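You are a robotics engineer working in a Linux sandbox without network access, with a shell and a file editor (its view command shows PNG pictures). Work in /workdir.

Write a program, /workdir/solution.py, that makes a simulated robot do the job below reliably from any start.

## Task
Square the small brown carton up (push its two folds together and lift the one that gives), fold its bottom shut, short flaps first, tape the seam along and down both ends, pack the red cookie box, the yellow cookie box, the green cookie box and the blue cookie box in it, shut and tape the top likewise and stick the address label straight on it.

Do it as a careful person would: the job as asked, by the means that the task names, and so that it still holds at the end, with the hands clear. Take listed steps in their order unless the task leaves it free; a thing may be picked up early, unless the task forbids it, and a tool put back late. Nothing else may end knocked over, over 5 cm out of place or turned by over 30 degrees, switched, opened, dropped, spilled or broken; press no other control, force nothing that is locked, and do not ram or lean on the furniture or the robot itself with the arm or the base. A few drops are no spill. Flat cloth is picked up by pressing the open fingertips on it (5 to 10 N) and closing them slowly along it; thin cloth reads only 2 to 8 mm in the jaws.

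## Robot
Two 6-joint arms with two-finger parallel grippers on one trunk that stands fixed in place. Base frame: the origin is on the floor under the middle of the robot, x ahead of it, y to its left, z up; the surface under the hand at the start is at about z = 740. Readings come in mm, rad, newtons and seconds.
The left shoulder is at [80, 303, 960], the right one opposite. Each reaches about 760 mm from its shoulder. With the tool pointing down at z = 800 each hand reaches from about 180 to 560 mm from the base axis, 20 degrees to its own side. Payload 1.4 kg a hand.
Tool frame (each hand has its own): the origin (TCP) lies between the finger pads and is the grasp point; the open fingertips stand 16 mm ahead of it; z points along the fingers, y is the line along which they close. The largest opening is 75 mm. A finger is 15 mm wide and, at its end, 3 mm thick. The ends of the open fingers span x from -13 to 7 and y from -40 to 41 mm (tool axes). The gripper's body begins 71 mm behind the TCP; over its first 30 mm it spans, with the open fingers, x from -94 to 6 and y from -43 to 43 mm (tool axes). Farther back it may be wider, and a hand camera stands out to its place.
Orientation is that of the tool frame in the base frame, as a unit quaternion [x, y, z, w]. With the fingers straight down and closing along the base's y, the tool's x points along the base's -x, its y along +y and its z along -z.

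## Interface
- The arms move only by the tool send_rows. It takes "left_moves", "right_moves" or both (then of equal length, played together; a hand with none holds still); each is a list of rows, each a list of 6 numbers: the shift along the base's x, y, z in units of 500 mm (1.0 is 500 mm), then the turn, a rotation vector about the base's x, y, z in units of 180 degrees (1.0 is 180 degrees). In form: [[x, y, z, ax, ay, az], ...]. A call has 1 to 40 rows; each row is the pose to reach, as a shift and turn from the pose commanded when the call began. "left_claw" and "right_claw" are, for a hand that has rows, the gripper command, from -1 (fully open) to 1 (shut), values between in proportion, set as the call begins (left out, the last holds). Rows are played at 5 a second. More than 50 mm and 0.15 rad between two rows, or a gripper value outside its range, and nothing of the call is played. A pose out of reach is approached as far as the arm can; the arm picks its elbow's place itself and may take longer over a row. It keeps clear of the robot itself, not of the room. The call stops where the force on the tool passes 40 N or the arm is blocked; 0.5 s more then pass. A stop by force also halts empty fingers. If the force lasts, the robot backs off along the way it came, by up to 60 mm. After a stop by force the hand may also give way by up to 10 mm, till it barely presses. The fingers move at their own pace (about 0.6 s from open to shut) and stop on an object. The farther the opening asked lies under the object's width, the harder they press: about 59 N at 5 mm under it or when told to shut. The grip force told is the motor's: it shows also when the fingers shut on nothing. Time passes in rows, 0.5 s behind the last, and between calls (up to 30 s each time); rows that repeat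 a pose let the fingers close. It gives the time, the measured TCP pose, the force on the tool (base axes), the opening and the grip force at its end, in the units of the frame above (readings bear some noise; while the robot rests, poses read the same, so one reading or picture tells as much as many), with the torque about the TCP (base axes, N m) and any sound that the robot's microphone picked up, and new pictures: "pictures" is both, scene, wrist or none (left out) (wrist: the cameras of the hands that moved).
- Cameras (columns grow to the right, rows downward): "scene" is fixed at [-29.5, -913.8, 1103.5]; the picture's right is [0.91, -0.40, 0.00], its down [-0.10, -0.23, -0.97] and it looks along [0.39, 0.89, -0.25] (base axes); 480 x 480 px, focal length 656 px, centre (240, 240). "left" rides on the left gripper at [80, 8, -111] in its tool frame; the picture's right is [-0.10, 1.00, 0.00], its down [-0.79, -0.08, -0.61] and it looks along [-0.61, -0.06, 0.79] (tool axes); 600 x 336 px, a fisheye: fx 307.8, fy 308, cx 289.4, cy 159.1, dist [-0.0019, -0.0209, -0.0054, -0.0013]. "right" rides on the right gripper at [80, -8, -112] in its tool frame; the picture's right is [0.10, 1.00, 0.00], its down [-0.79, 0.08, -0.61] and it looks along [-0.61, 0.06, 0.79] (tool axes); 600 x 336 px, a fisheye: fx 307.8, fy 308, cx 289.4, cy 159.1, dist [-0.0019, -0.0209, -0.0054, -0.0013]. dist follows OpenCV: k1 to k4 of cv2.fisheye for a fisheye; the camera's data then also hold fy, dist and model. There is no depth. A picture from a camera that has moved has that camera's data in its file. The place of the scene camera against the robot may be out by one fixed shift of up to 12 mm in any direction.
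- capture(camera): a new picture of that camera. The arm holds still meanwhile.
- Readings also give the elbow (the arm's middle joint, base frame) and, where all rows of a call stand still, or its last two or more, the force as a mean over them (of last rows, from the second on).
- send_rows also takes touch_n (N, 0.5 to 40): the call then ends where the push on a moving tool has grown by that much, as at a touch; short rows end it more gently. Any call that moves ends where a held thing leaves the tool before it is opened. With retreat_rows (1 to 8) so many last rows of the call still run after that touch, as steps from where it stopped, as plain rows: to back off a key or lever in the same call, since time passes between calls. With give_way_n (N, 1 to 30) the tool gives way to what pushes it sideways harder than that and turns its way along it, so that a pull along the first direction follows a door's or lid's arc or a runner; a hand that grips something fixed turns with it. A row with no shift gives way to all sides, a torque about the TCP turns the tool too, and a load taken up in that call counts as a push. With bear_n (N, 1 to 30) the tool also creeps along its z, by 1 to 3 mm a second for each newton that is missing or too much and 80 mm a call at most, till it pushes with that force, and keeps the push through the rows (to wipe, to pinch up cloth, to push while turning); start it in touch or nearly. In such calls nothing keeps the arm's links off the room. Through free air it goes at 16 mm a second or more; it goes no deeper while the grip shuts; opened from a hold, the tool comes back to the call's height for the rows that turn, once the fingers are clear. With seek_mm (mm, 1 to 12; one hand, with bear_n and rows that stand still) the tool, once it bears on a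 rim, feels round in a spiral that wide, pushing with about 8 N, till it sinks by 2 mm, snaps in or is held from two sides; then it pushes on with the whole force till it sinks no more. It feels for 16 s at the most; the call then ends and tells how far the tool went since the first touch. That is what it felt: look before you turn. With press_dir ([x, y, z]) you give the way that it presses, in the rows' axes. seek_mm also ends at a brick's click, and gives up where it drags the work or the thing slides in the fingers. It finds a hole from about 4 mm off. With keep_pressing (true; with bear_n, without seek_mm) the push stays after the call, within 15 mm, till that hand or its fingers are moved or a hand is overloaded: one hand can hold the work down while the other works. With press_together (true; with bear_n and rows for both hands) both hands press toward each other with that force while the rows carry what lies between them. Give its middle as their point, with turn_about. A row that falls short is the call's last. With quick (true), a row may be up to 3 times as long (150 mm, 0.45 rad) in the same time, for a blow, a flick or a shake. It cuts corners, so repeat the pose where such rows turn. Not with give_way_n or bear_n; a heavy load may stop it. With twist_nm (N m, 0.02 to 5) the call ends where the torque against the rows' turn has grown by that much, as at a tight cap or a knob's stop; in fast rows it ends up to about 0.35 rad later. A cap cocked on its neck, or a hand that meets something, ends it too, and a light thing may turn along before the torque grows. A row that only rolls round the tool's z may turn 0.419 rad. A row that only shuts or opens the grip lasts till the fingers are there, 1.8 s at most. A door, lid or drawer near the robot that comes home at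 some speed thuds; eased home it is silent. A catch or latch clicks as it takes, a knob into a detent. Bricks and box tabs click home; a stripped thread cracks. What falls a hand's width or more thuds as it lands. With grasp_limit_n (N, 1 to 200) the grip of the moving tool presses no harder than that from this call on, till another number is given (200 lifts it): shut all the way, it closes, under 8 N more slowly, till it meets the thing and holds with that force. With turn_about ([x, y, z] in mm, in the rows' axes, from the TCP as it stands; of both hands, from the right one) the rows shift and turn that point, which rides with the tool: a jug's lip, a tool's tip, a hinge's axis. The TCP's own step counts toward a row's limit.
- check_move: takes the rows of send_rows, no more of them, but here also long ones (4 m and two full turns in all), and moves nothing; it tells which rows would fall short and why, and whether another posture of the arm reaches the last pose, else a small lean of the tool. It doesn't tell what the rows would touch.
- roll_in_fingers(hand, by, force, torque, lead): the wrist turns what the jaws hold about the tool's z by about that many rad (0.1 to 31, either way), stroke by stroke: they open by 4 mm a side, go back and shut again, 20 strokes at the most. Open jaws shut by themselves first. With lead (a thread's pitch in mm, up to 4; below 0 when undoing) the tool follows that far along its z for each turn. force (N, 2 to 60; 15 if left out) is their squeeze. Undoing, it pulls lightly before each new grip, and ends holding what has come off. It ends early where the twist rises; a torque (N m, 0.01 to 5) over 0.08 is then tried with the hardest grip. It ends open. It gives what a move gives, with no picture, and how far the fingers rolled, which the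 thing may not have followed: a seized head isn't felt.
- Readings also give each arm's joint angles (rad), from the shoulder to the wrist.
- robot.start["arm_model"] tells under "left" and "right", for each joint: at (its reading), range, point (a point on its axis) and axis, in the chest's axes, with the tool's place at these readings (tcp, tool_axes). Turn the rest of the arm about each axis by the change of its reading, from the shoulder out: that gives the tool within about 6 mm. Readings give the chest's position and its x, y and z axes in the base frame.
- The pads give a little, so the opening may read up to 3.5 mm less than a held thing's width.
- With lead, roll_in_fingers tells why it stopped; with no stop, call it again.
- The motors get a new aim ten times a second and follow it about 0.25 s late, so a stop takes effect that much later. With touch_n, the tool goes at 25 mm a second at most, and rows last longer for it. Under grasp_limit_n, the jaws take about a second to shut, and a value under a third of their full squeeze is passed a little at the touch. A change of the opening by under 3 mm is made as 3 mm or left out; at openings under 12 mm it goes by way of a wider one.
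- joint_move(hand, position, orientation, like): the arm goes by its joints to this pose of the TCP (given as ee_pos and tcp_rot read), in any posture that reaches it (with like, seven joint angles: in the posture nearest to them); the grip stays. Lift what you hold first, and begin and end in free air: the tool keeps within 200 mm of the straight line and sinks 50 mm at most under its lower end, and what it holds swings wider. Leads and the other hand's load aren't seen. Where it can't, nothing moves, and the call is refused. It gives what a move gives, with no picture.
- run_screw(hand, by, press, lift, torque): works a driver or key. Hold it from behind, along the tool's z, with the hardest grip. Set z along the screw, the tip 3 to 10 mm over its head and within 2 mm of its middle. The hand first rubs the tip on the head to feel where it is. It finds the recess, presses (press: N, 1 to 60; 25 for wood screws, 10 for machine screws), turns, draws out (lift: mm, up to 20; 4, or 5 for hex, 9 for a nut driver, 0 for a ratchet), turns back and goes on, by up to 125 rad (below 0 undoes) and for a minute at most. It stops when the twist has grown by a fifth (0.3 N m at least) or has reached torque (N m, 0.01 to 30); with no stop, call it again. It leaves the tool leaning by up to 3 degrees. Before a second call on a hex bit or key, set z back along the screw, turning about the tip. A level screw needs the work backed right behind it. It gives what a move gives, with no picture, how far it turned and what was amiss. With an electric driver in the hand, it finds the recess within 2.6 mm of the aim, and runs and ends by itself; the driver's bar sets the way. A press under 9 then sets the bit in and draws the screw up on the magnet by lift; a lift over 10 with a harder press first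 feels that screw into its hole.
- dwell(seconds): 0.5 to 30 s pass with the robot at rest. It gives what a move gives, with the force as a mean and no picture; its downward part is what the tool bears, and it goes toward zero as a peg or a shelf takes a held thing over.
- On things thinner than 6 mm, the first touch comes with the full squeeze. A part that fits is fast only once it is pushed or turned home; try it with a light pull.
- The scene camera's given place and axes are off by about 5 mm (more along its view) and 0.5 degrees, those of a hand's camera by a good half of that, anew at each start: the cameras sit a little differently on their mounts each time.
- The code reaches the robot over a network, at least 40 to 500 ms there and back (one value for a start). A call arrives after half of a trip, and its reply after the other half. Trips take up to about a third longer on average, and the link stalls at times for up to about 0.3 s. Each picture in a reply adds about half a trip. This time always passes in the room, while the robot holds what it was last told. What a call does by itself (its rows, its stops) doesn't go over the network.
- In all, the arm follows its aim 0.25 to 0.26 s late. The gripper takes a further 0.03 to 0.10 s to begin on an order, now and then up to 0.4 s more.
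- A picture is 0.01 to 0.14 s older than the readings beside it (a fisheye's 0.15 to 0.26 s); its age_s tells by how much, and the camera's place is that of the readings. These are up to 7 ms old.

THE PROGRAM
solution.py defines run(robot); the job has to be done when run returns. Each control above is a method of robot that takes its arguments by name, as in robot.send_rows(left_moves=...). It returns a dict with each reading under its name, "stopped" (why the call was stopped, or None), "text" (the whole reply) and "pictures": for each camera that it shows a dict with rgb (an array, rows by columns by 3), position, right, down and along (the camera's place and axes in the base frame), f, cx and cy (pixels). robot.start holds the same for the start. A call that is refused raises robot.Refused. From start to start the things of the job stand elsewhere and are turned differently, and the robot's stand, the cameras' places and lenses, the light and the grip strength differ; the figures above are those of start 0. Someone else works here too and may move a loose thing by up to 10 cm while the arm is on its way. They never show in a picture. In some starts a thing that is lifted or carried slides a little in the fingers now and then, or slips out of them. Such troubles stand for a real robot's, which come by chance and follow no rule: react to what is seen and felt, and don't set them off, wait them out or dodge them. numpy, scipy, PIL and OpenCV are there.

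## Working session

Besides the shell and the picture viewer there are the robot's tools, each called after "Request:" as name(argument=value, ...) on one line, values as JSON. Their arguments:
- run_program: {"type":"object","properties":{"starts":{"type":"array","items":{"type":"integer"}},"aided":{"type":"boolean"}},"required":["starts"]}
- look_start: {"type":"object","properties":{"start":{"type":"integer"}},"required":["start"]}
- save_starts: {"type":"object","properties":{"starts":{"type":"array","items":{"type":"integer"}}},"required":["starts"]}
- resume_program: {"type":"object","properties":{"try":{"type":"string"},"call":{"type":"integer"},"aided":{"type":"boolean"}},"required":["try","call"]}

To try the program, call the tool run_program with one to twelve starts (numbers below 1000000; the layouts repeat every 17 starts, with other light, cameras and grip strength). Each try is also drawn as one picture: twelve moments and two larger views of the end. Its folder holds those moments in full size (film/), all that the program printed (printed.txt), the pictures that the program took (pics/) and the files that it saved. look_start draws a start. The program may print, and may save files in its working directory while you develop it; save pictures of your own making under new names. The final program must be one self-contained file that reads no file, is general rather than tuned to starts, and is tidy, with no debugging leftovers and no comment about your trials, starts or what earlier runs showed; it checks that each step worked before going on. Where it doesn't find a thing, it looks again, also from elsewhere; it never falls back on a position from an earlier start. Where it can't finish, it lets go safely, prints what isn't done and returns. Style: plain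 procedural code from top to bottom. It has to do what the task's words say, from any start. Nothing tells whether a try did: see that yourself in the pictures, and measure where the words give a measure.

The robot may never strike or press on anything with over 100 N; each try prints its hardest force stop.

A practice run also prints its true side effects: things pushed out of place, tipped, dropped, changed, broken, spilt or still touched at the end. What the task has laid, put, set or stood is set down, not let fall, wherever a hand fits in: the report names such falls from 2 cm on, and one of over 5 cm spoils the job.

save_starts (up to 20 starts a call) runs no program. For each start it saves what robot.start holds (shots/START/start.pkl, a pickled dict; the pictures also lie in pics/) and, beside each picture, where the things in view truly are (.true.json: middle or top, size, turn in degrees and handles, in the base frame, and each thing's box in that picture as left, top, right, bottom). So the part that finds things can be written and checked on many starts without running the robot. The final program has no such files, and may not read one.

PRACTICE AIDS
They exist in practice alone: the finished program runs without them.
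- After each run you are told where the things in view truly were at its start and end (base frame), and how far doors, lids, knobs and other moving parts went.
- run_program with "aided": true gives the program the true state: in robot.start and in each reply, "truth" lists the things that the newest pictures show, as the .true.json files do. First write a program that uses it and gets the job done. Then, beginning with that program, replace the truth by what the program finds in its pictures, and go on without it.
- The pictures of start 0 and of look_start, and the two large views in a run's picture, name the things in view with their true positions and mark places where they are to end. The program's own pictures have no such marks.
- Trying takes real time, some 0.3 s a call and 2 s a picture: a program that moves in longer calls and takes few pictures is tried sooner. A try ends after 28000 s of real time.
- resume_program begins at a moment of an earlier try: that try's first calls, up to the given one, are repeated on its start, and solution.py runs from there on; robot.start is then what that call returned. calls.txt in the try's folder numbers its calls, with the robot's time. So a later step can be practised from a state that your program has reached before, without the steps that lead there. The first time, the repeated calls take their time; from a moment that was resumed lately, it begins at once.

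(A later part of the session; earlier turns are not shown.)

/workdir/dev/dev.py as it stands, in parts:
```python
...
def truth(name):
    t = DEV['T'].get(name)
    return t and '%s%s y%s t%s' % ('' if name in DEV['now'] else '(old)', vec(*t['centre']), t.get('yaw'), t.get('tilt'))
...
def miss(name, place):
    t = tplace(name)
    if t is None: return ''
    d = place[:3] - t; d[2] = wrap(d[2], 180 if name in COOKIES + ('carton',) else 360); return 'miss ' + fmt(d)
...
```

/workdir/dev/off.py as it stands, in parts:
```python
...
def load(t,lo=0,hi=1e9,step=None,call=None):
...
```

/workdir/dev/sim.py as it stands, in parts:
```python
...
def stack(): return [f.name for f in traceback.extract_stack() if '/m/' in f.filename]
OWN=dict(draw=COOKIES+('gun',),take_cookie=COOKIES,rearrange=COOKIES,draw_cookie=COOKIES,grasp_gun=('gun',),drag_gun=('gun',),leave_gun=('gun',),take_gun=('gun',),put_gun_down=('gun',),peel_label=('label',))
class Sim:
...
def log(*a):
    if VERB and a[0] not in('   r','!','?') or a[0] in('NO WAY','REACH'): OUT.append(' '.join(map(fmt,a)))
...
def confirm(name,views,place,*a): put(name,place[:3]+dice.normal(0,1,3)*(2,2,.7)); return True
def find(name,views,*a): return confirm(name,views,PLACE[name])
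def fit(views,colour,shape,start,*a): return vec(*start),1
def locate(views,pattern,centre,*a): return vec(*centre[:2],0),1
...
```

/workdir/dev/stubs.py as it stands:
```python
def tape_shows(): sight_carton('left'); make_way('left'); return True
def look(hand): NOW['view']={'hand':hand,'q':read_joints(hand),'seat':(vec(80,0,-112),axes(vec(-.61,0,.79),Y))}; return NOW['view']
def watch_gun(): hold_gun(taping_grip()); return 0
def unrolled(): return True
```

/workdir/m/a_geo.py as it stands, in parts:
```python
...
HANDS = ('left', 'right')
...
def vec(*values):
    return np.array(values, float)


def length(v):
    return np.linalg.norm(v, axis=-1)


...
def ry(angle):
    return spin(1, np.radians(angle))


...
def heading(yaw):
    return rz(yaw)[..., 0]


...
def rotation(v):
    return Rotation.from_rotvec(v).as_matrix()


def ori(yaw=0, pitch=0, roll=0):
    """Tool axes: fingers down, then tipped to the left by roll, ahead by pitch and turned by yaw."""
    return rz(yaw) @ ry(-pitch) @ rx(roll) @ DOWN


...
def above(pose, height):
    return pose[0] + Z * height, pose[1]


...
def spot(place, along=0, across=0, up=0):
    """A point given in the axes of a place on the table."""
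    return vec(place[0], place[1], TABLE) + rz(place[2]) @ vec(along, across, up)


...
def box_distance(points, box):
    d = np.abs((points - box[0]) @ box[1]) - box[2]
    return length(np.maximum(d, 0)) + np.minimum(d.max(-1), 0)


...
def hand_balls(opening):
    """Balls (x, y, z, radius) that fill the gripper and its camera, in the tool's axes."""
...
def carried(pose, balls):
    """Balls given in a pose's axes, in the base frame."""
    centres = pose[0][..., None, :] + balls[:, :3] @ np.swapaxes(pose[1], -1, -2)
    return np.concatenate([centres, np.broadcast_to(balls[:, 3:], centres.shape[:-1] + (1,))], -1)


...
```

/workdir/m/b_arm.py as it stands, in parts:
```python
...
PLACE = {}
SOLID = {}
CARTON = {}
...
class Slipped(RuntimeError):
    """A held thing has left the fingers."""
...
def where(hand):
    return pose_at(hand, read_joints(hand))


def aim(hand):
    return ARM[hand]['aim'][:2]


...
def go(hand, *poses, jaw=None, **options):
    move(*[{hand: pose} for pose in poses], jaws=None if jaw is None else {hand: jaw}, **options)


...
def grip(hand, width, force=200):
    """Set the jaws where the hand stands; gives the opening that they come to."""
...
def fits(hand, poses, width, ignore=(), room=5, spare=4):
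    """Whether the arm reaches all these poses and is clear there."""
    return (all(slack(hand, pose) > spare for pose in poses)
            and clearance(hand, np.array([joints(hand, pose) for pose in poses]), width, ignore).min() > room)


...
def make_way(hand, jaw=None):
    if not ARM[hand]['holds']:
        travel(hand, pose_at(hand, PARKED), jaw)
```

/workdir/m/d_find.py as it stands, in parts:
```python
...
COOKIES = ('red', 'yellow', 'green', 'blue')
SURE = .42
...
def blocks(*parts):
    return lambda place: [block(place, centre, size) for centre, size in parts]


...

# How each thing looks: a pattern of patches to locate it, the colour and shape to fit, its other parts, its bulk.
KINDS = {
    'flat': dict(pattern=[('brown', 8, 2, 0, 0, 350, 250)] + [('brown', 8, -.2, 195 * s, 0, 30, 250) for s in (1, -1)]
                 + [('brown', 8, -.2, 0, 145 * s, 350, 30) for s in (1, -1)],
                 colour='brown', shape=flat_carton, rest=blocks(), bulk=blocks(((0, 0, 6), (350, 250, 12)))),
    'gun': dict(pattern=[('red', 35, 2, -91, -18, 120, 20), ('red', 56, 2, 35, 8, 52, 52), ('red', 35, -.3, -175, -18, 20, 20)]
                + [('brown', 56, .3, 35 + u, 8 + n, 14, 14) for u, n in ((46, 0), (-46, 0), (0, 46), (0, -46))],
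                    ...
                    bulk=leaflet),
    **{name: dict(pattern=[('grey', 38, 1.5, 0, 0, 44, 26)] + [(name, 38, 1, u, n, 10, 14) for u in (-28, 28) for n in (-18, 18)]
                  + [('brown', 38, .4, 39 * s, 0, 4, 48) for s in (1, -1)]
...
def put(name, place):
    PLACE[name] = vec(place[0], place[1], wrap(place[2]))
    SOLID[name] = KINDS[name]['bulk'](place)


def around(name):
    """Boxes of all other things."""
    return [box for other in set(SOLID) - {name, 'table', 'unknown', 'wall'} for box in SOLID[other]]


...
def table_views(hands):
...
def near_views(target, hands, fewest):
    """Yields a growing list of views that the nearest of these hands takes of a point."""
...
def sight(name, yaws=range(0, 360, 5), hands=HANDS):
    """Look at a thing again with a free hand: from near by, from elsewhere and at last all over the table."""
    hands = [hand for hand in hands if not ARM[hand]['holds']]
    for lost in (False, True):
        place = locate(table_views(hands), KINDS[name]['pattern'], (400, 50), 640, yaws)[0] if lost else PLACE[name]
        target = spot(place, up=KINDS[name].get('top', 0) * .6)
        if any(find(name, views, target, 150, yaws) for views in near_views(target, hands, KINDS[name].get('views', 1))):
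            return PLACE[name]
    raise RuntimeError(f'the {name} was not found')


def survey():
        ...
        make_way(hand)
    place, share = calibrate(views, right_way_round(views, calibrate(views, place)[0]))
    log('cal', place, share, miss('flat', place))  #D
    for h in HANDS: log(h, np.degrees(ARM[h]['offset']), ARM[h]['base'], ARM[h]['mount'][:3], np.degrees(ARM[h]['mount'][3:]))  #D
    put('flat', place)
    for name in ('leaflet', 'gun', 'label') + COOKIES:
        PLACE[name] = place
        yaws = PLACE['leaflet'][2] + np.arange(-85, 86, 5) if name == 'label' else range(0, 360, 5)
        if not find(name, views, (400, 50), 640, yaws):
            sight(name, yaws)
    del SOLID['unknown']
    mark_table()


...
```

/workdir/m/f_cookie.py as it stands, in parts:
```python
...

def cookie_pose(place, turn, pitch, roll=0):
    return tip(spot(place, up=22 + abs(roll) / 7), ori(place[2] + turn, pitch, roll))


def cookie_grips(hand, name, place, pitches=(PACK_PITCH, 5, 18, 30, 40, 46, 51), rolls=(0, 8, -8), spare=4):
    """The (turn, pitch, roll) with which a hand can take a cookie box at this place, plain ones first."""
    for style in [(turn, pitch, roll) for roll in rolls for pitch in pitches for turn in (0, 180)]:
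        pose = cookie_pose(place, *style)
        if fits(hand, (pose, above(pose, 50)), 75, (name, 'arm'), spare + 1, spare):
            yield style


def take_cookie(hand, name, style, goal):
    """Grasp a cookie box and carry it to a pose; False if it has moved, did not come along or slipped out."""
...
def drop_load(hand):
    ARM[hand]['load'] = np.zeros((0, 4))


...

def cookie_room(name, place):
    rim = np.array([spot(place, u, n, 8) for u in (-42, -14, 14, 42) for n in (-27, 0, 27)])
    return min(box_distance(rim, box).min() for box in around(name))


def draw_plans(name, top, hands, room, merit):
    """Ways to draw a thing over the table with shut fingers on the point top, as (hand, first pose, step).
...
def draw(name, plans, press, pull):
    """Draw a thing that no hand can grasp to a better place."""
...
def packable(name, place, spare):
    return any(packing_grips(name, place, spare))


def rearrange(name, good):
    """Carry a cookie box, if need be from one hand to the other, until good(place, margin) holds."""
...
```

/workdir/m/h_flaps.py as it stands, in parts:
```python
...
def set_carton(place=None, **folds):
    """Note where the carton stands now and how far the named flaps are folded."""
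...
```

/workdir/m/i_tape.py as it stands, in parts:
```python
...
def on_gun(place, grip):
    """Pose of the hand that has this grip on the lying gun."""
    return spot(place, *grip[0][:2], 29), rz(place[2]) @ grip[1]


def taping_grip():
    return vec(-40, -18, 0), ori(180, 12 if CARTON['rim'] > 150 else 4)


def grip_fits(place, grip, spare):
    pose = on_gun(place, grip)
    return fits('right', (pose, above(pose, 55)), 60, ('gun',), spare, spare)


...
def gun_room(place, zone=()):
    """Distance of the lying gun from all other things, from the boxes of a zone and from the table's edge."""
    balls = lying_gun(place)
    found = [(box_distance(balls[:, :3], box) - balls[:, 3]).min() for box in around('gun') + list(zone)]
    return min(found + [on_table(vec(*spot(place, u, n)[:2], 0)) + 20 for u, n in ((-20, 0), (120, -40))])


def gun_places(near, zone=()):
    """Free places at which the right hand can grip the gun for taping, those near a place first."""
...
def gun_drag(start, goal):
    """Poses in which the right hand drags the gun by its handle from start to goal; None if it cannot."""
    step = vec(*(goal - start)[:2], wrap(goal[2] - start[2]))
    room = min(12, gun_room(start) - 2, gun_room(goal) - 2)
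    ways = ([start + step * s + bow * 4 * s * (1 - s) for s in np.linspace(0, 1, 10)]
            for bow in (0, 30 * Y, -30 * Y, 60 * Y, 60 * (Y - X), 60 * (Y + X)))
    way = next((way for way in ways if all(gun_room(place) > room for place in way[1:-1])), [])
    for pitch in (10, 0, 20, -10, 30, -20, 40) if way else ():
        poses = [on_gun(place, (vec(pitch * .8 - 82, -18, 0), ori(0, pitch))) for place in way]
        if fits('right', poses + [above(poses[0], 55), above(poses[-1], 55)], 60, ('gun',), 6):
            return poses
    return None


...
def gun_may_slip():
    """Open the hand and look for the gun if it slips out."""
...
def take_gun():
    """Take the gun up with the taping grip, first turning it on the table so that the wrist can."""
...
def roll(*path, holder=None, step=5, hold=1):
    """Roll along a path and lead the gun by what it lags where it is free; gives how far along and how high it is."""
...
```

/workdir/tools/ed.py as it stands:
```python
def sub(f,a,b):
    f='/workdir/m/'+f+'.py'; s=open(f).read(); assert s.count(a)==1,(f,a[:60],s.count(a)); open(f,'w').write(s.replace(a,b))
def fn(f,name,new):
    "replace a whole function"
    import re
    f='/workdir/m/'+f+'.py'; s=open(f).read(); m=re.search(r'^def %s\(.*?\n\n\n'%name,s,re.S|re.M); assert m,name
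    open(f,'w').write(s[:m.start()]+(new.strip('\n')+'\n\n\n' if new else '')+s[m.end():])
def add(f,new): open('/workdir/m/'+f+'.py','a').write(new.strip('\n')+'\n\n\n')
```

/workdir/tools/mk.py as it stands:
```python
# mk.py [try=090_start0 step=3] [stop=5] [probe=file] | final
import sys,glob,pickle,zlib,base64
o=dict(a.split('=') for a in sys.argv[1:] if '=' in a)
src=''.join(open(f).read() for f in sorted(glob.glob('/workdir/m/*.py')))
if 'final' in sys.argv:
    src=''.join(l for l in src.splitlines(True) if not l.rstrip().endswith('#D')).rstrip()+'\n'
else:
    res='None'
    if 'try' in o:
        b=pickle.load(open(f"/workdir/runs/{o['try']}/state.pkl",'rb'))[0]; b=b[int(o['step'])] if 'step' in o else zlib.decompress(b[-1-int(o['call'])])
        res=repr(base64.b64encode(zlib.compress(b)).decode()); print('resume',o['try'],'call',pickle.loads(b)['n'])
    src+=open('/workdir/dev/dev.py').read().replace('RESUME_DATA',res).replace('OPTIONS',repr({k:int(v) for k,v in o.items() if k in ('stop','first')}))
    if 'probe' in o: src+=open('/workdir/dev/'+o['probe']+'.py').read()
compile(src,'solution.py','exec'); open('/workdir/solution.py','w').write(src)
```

View /workdir/view/a.png

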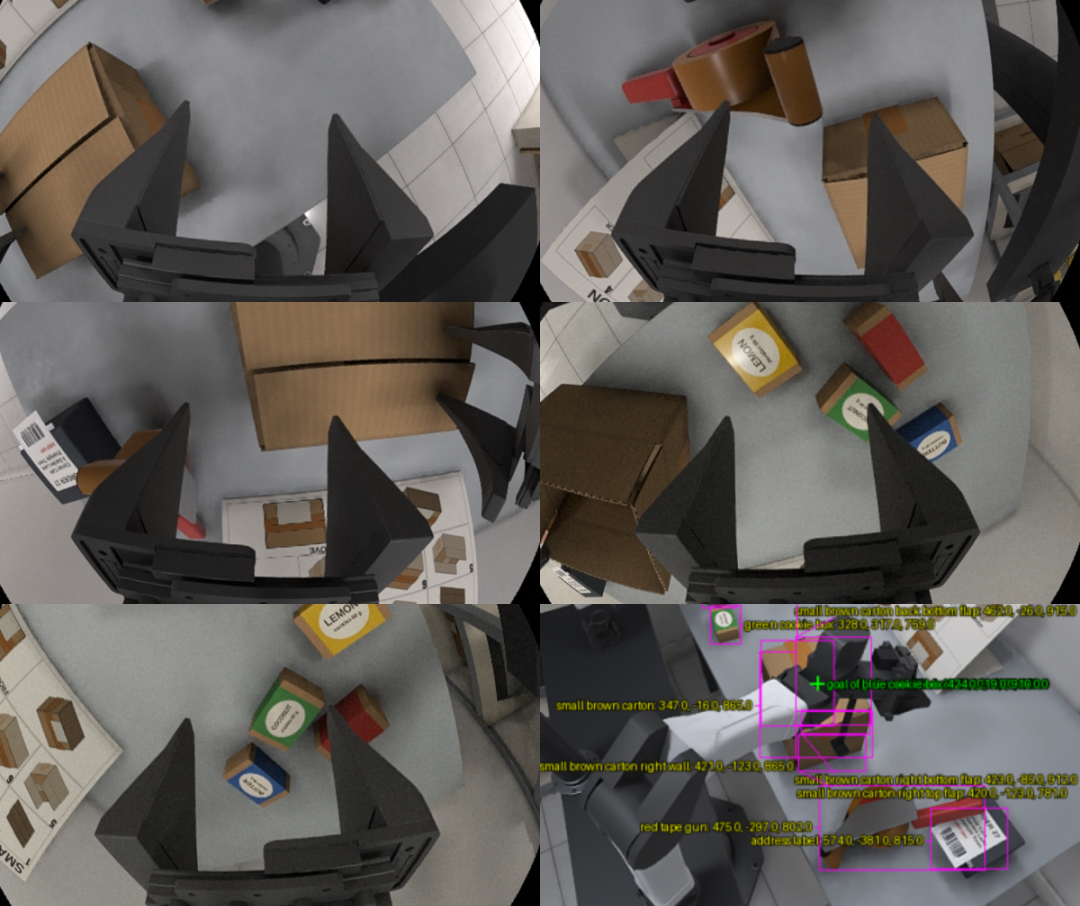

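```bash
cd /workdir; cp -r m /tmp/m_before_stances; cat > /tmp/e.py <<'E'
exec(open('tools/ed.py').read())
s=open('m/d_find.py').read()
a=s.index("    **{name: dict(pattern=[('grey', 38"); b=s.index("}\n\n\ndef put")
s=s[:a]+"    **{name: cookie_kinds(name)[0] for name in COOKIES},\n"+s[b:]
s=s.replace("# How each thing looks:",'''def cookie_kinds(name):
    """How a cookie box looks with its print up, with its print down, on its side and on its end."""
    def kind(size, pattern):
        lengthwise, middle = vec(*size) == 84, Z * size[2] / 2
        return dict(pattern=pattern + [(name, size[2], -.4, 0, (size[1] / 2 + 7) * s, 60, 8) for s in (1, -1)],
                    colour=name, shape=blocks((middle, np.where(lengthwise, 70, size))), bulk=blocks((middle, size)),
                    rest=blocks(*[(middle + 38.6 * s * lengthwise, np.where(lengthwise, 7, size)) for s in (1, -1)]),
                    searches=(22, 12, 7, 6), top=size[2], views=2)

    def ends(height, width):
        return [('brown', height, .4, 39 * s, 0, 4, width - 6) for s in (1, -1)]

    printed = [('grey', 38, 1.5, 0, 0, 44, 26)] + [(name, 38, 1, u, n, 10, 14) for u in (-28, 28) for n in (-18, 18)]
    return [kind((84, 54, 38), printed + ends(38, 54)),
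            kind((84, 54, 38), [(name, 38, 3, 0, 0, 66, 50)] + ends(38, 54)),
            kind((84, 38, 54), [(name, 54, 3, 0, 0, 66, 34)] + ends(54, 38)),
            kind((54, 38, 84), [('brown', 84, 2, 0, 0, 50, 34), (name, 10, 2, 0, 0, 50, 34)])]


# How each thing looks:''')
open('m/d_find.py','w').write(s)
fn('d_find','confirm','''
def fitted(name, kind, views, place):
    """The place near this one at which a thing of this kind fits the views, and how well."""
    kind = {'spread': (10, 10, 10), 'searches': (22, 12, 6, 4), **kind}
    share = 1
    if 'shape' in kind:
        place, share = fit(views, kind['colour'], kind['shape'], np.r_[place, 0][:len(kind['spread'])], vec(*kind['spread']),
                           lambda x: kind['rest'](x) + around(name), kind['searches'])
    log(name, kind.get('top', ''), place, share, miss(name, place))  #D
    return place, share


def confirm(name, views, place, sure=SURE):
    """Note where a thing is, if it shows in the views at about this place."""
    place, share = fitted(name, KINDS[name], views, place)
    if share > sure:
        put(name, place)
    return share > sure
''')
fn('d_find','find','''
def find(name, kinds, views, centre, radius, yaws):
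    """Note where a thing is and which of these kinds it looks like; False if it does not show."""
    best = 0
    for kind in kinds:
        place, score = locate(views, kind['pattern'], centre, radius, yaws)
        if score < .45 - .25 * (name == 'carton') or len(kinds) > 1: log('score', name, place, score)  #D
        if score > kind.get('least', .2):
            place, share = fitted(name, kind, views, place)
            if share > SURE and share + score > best:
                best, KINDS[name] = share + score, kind
                put(name, place)
    return best > 0
''')
sub('d_find',"""    for lost in (False, True):
        place = locate(table_views(hands), KINDS[name]['pattern'], (400, 50), 640, yaws)[0] if lost else PLACE[name]
        target = spot(place, up=KINDS[name].get('top', 0) * .6)
        if any(find(name, views, target, 150, yaws) for views in near_views(target, hands, KINDS[name].get('views', 1))):
""","""    kinds = cookie_kinds(name) if name in COOKIES else [KINDS[name]]
    for lost in (False, True):
        place = locate(table_views(hands), kinds[0]['pattern'], (400, 50), 640, yaws)[0] if lost else PLACE[name]
        target = spot(place, up=kinds[0].get('top', 0) * .6)
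        if any(find(name, kinds, views, target, 150, yaws) for views in near_views(target, hands, kinds[0].get('views', 1))):
""")
sub('d_find',"if not find(name, views, (400, 50), 640, yaws):","if not find(name, [KINDS[name]], views, (400, 50), 640, yaws):")
sub('f_cookie',"""        if fits(hand, (pose, above(pose, 50)), 75, (name, 'arm'), spare + 1, spare):
""","""        if lies_flat(name) and fits(hand, (pose, above(pose, 50)), 75, (name, 'arm'), spare + 1, spare):
""")
sub('f_cookie',"def cookie_pose(",'''def lies_flat(name):
    return KINDS[name]['top'] == 38


def cookie_pose(''')
fn('f_cookie','draw_cookie','''
def cookie_draws(name):
    """Ways to draw a cookie box to where it can be grasped or, if it stands on edge, sideways so that it falls flat."""
    def room(place):
        rim = np.array([spot(place, u, n, 8) for u in (-42, -14, 14, 42) for n in (-27, 0, 27)])
        return min(box_distance(rim, box).min() for box in around(name))

    def merit(place):
        return 200 * any(any(cookie_grips(hand, name, place, spare=8)) for hand in HANDS) - length(place[:2] - (410, 300))

    top = spot(PLACE[name], up=KINDS[name]['top'])
    if not lies_flat(name):
        for side in sorted(heading(PLACE[name][2] + vec(90, -90)), key=lambda side: -room(PLACE[name] + 60 * side)):
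            yield from (plan for plan in draw_plans(name, top + 8 * side, HANDS, room, merit) if length(plan[2] - 65 * side) < 28)
    yield from draw_plans(name, top, HANDS, room, merit)


def draw_cookie(name):
    before = PLACE[name]
    sight(name)
    for press in (4, 9):
        if length((PLACE[name] - before)[:2]) < 10:
            draw(name, cookie_draws(name), press, 1)
            sight(name)
''')
fn('f_cookie','cookie_room','')
E
python3 /tmp/e.py; grep -n "cookie_room\|find(" m/*.py dev/*.py | cut -c1-140; sed -i 's/^def find(name,views,\*a): return confirm(name,views,PLACE\[name\])/def find(name,kinds,views,*a): return confirm(name,views,PLACE[name])/' dev/sim.py
cat > /tmp/a.py <<'E'
exec(open('/workdir/dev/off.py').read())
for lo,hi,call,name in ((321,323,323,'red'),(321,321,321,'red'),(375,377,377,'red'),(407,409,409,'red'),(321,323,323,'green'),(321,323,323,'yellow')):
    V=load('144_start80',lo,hi,call=call); print('--',lo,hi,len(V)); t=time.time()
    find(name,cookie_kinds(name),V,spot(PLACE[name]),150,range(0,360,5)); print(KINDS[name]['top'],time.time()-t)
E
tools/o | cut -c4-
```

```text
m/d_find.py:97:def find(name, kinds, views, centre, radius, yaws):
m/d_find.py:178:        if any(find(name, kinds, views, target, 150, yaws) for views in near_views(target, hands, kinds[0].get('views', 1)))
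m/d_find.py:212:        if not find(name, [KINDS[name]], views, (400, 50), 640, yaws):
dev/d1.py:5:def find(*a): return 1
dev/sim.py:60:def find(name,views,*a): return confirm(name,views,PLACE[name])
321 323 2
score red [366.3 483.8 110. ] 0.32
red 38 [368.7 484.7 110.6] 0.15 miss [-13.3 44.7 -89.4]
score red [386.3 443.8 20. ] 0.78
red 38 [382.2 450.7 20.3] 0.70 miss [0.2 10.7 0.3]
score red [378.3 439.8 20. ] 0.92
red 54 [381.2 441.7 20.2] 0.79 miss [-0.8 1.7 0.2]
score red [398.3 451.8 45. ] 0.27
red 84 [385.1 449.6 43.6] 0.43 miss [3.1 9.6 23.6]
0.379119873046875
321 321 1
score red [350.3 467.8 140. ] 0.33
red 38 [354.5 466.6 142.5] 0.07 miss [-27.5 26.6 -57.5]
score red [386.3 443.8 20. ] 0.79
red 38 [382.7 451. 20.2] 0.73 miss [0.7 11. 0.2]
score red [378.3 439.8 20. ] 0.93
red 54 [380.3 441.6 19.6] 0.77 miss [-1.7 1.6 -0.4]
score red [406.3 451.8 210. ] 0.28
red 84 [404.2 450.6 206. ] 0.51 miss [22.2 10.6 6. ]
0.2580585479736328
375 377 2
score red [382. 512.9 20. ] 0.30
red 38 [378. 520.9 21. ] 0.55 miss [-3. 8.9 0. ]
score red [382. 512.9 25. ] 0.82
red 38 [377.9 520.8 21.3] 0.60 miss [-3.1 8.8 0.3]
score red [378. 512.9 20. ] 0.85
red 54 [380.5 513.7 21.1] 0.79 miss [-0.5 1.7 0.1]
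score red [398. 524.9 40. ] 0.18
0.3343234062194824
407 409 2
score red [374.7 528. 30. ] 0.29
red 38 [372.4 528.9 29.4] 0.39 miss [0.4 2.9 -0.6]
score red [374.7 528. 30. ] 0.81
red 38 [372.4 528.9 29.4] 0.39 miss [0.4 2.9 -0.6]
score red [370.7 524. 30. ] 0.82
red 54 [371.9 528.2 30.3] 0.78 miss [-0.1 2.2 0.3]
score red [386.7 540. 45. ] 0.19
0.3289299011230469
321 323 2
score green [443.5 392.5 30. ] 0.82
green 38 [443.5 394.6 31.9] 0.79 miss [-1.5 1.6 0.9]
score green [439.5 392.5 210. ] 0.23
green 38 [443.3 394.5 211.9] 0.79 miss [-1.7 1.5 0.9]
score green [423.5 400.5 30. ] 0.20
score green [475.5 388.5 210. ] 0.08
```

```bash
cd /workdir; cat > /tmp/e.py <<'E'
exec(open('tools/ed.py').read())
sub('i_tape',"""    for pitch in (10, 0, 20, -10, 30, -20, 40) if way else ():
        poses = [on_gun(place, (vec(pitch * .8 - 82, -18, 0), ori(0, pitch))) for place in way]
""","""    grips = [(vec(pitch * .8 - 82, -18, 0), ori(0, pitch)) for pitch in (10, 0, 20, -10, 30, -20, 40)]
    grips += [(vec(-70, -18, 0), ori(180, pitch)) for pitch in (10, 20, 30)]
    for seat in grips if way else ():
        poses = [on_gun(place, seat) for place in way]
""")
E
python3 /tmp/e.py; cat > /tmp/a.py <<'E'
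exec(open('/workdir/dev/off.py').read())
load('144_start82',call=432)
for p in (10,20,30,36):
    b=carried(on_gun(PLACE['gun'],(vec(-70,-18,0),ori(180,p))),hand_balls(60)); print(p,[round((box_distance(b[:,:3],x)-b[:,3]).min()) for x in SOLID['gun']])
rng=np.random.default_rng(1); n=0
import collections; C=collections.Counter()
while n<30:
    pl=rng.uniform((350,-400,-180),(620,-180,180))
    if gun_room(pl)<0: continue
    n+=1; put('gun',pl); t=time.time()
    if grip_fits(pl,taping_grip(),3): r='grip'
    elif next((1 for g in gun_places(pl) if gun_drag(pl,g)),0): r='drag'
    elif next(draw_plans('gun', spot(pl, 14, -3, 56), ['right'], gun_room, lambda p: -3 * length(p[:2] - (380,-300))),None): r='draw'
    else: r='none'
    C[r]+=1
    if r in('none','draw') or time.time()-t>8: print(pl,r,round(time.time()-t))
print(C)
E
tools/o
cat > dev/p.py <<'E'
def probe():
    rng = np.random.default_rng(int(PLACE['flat'][0] * 100))
    for name in COOKIES:
        try:
            style = next(cookie_grips('left', name, PLACE[name]), None)
            if style is None: continue
            make_way('right')
            pose = cookie_pose(PLACE[name], *style)
            goals = [(pose[0] + vec(0, 0, 80) + rng.normal(0, 15, 3), rotation(rng.normal(0, .5, 3)) @ pose[1]) for _ in range(60)]
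            goal = next(g for g in goals if fits('left', [g], 75, (name, 'arm'), 45, 8) and abs(g[1][2, 1]) > .55)
            if not take_cookie('left', name, style, goal): continue
            grip('left', 75); drop_load('left'); PLACE[name] = vec(*aim('left')[0][:2], 0)
            sight(name); log('DROPPED', name, KINDS[name]['top'], truth(name))
            rearrange(name, lambda place, margin: packable(name, place, 4 + margin / 4))
            log('RECOVERED', name, KINDS[name]['top'], truth(name))
        except (RuntimeError, StopIteration) as e: log('LOST', name, e, truth(name))
    make_way('left')
    CARTON.update(rim=101, folds=[90] * 4); set_carton(vec(410, -20, -87)); SOLID.pop('flat')
    for k in range(3):
        take_gun()
        roll((-130 - rng.uniform(10, 60), rng.uniform(-40, 50), rng.uniform(50, 78), 0, 0), step=25)
        p, R = aim('right'); go('right', (p + 15 * Z, ry(rng.uniform(0, 25)) @ R))
        with gun_may_slip():
            grip('right', 60); raise Slipped()
        log('GUN DROPPED', PLACE['gun'], truth('gun'))
E
python3 tools/mk.py stop=1 probe=p
```

```text
10 [17, 26, 65]
20 [17, 20, 39]
30 [17, 10, 12]
36 [17, -5, -4]
[ 488.2 -190.9 -128.1] draw 1
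[ 425.7 -293.3  173.1] draw 2
[ 584.2 -260.9  111.7] draw 1
[ 619.  -346.5  -87.5] draw 1
[ 369.8 -343.3   94.7] draw 3
[ 610.5 -311.6  -73.7] draw 1
[ 466.  -249.3 -123.7] draw 2
[ 611.  -299.2  121.5] draw 1
[ 387.2 -183.6 -179. ] draw 2
[ 362.6 -384.9 -151.2] draw 2
[ 616.6 -310.7  -72.1] draw 1
Counter({'draw': 11, 'grip': 11, 'drag': 8})
```

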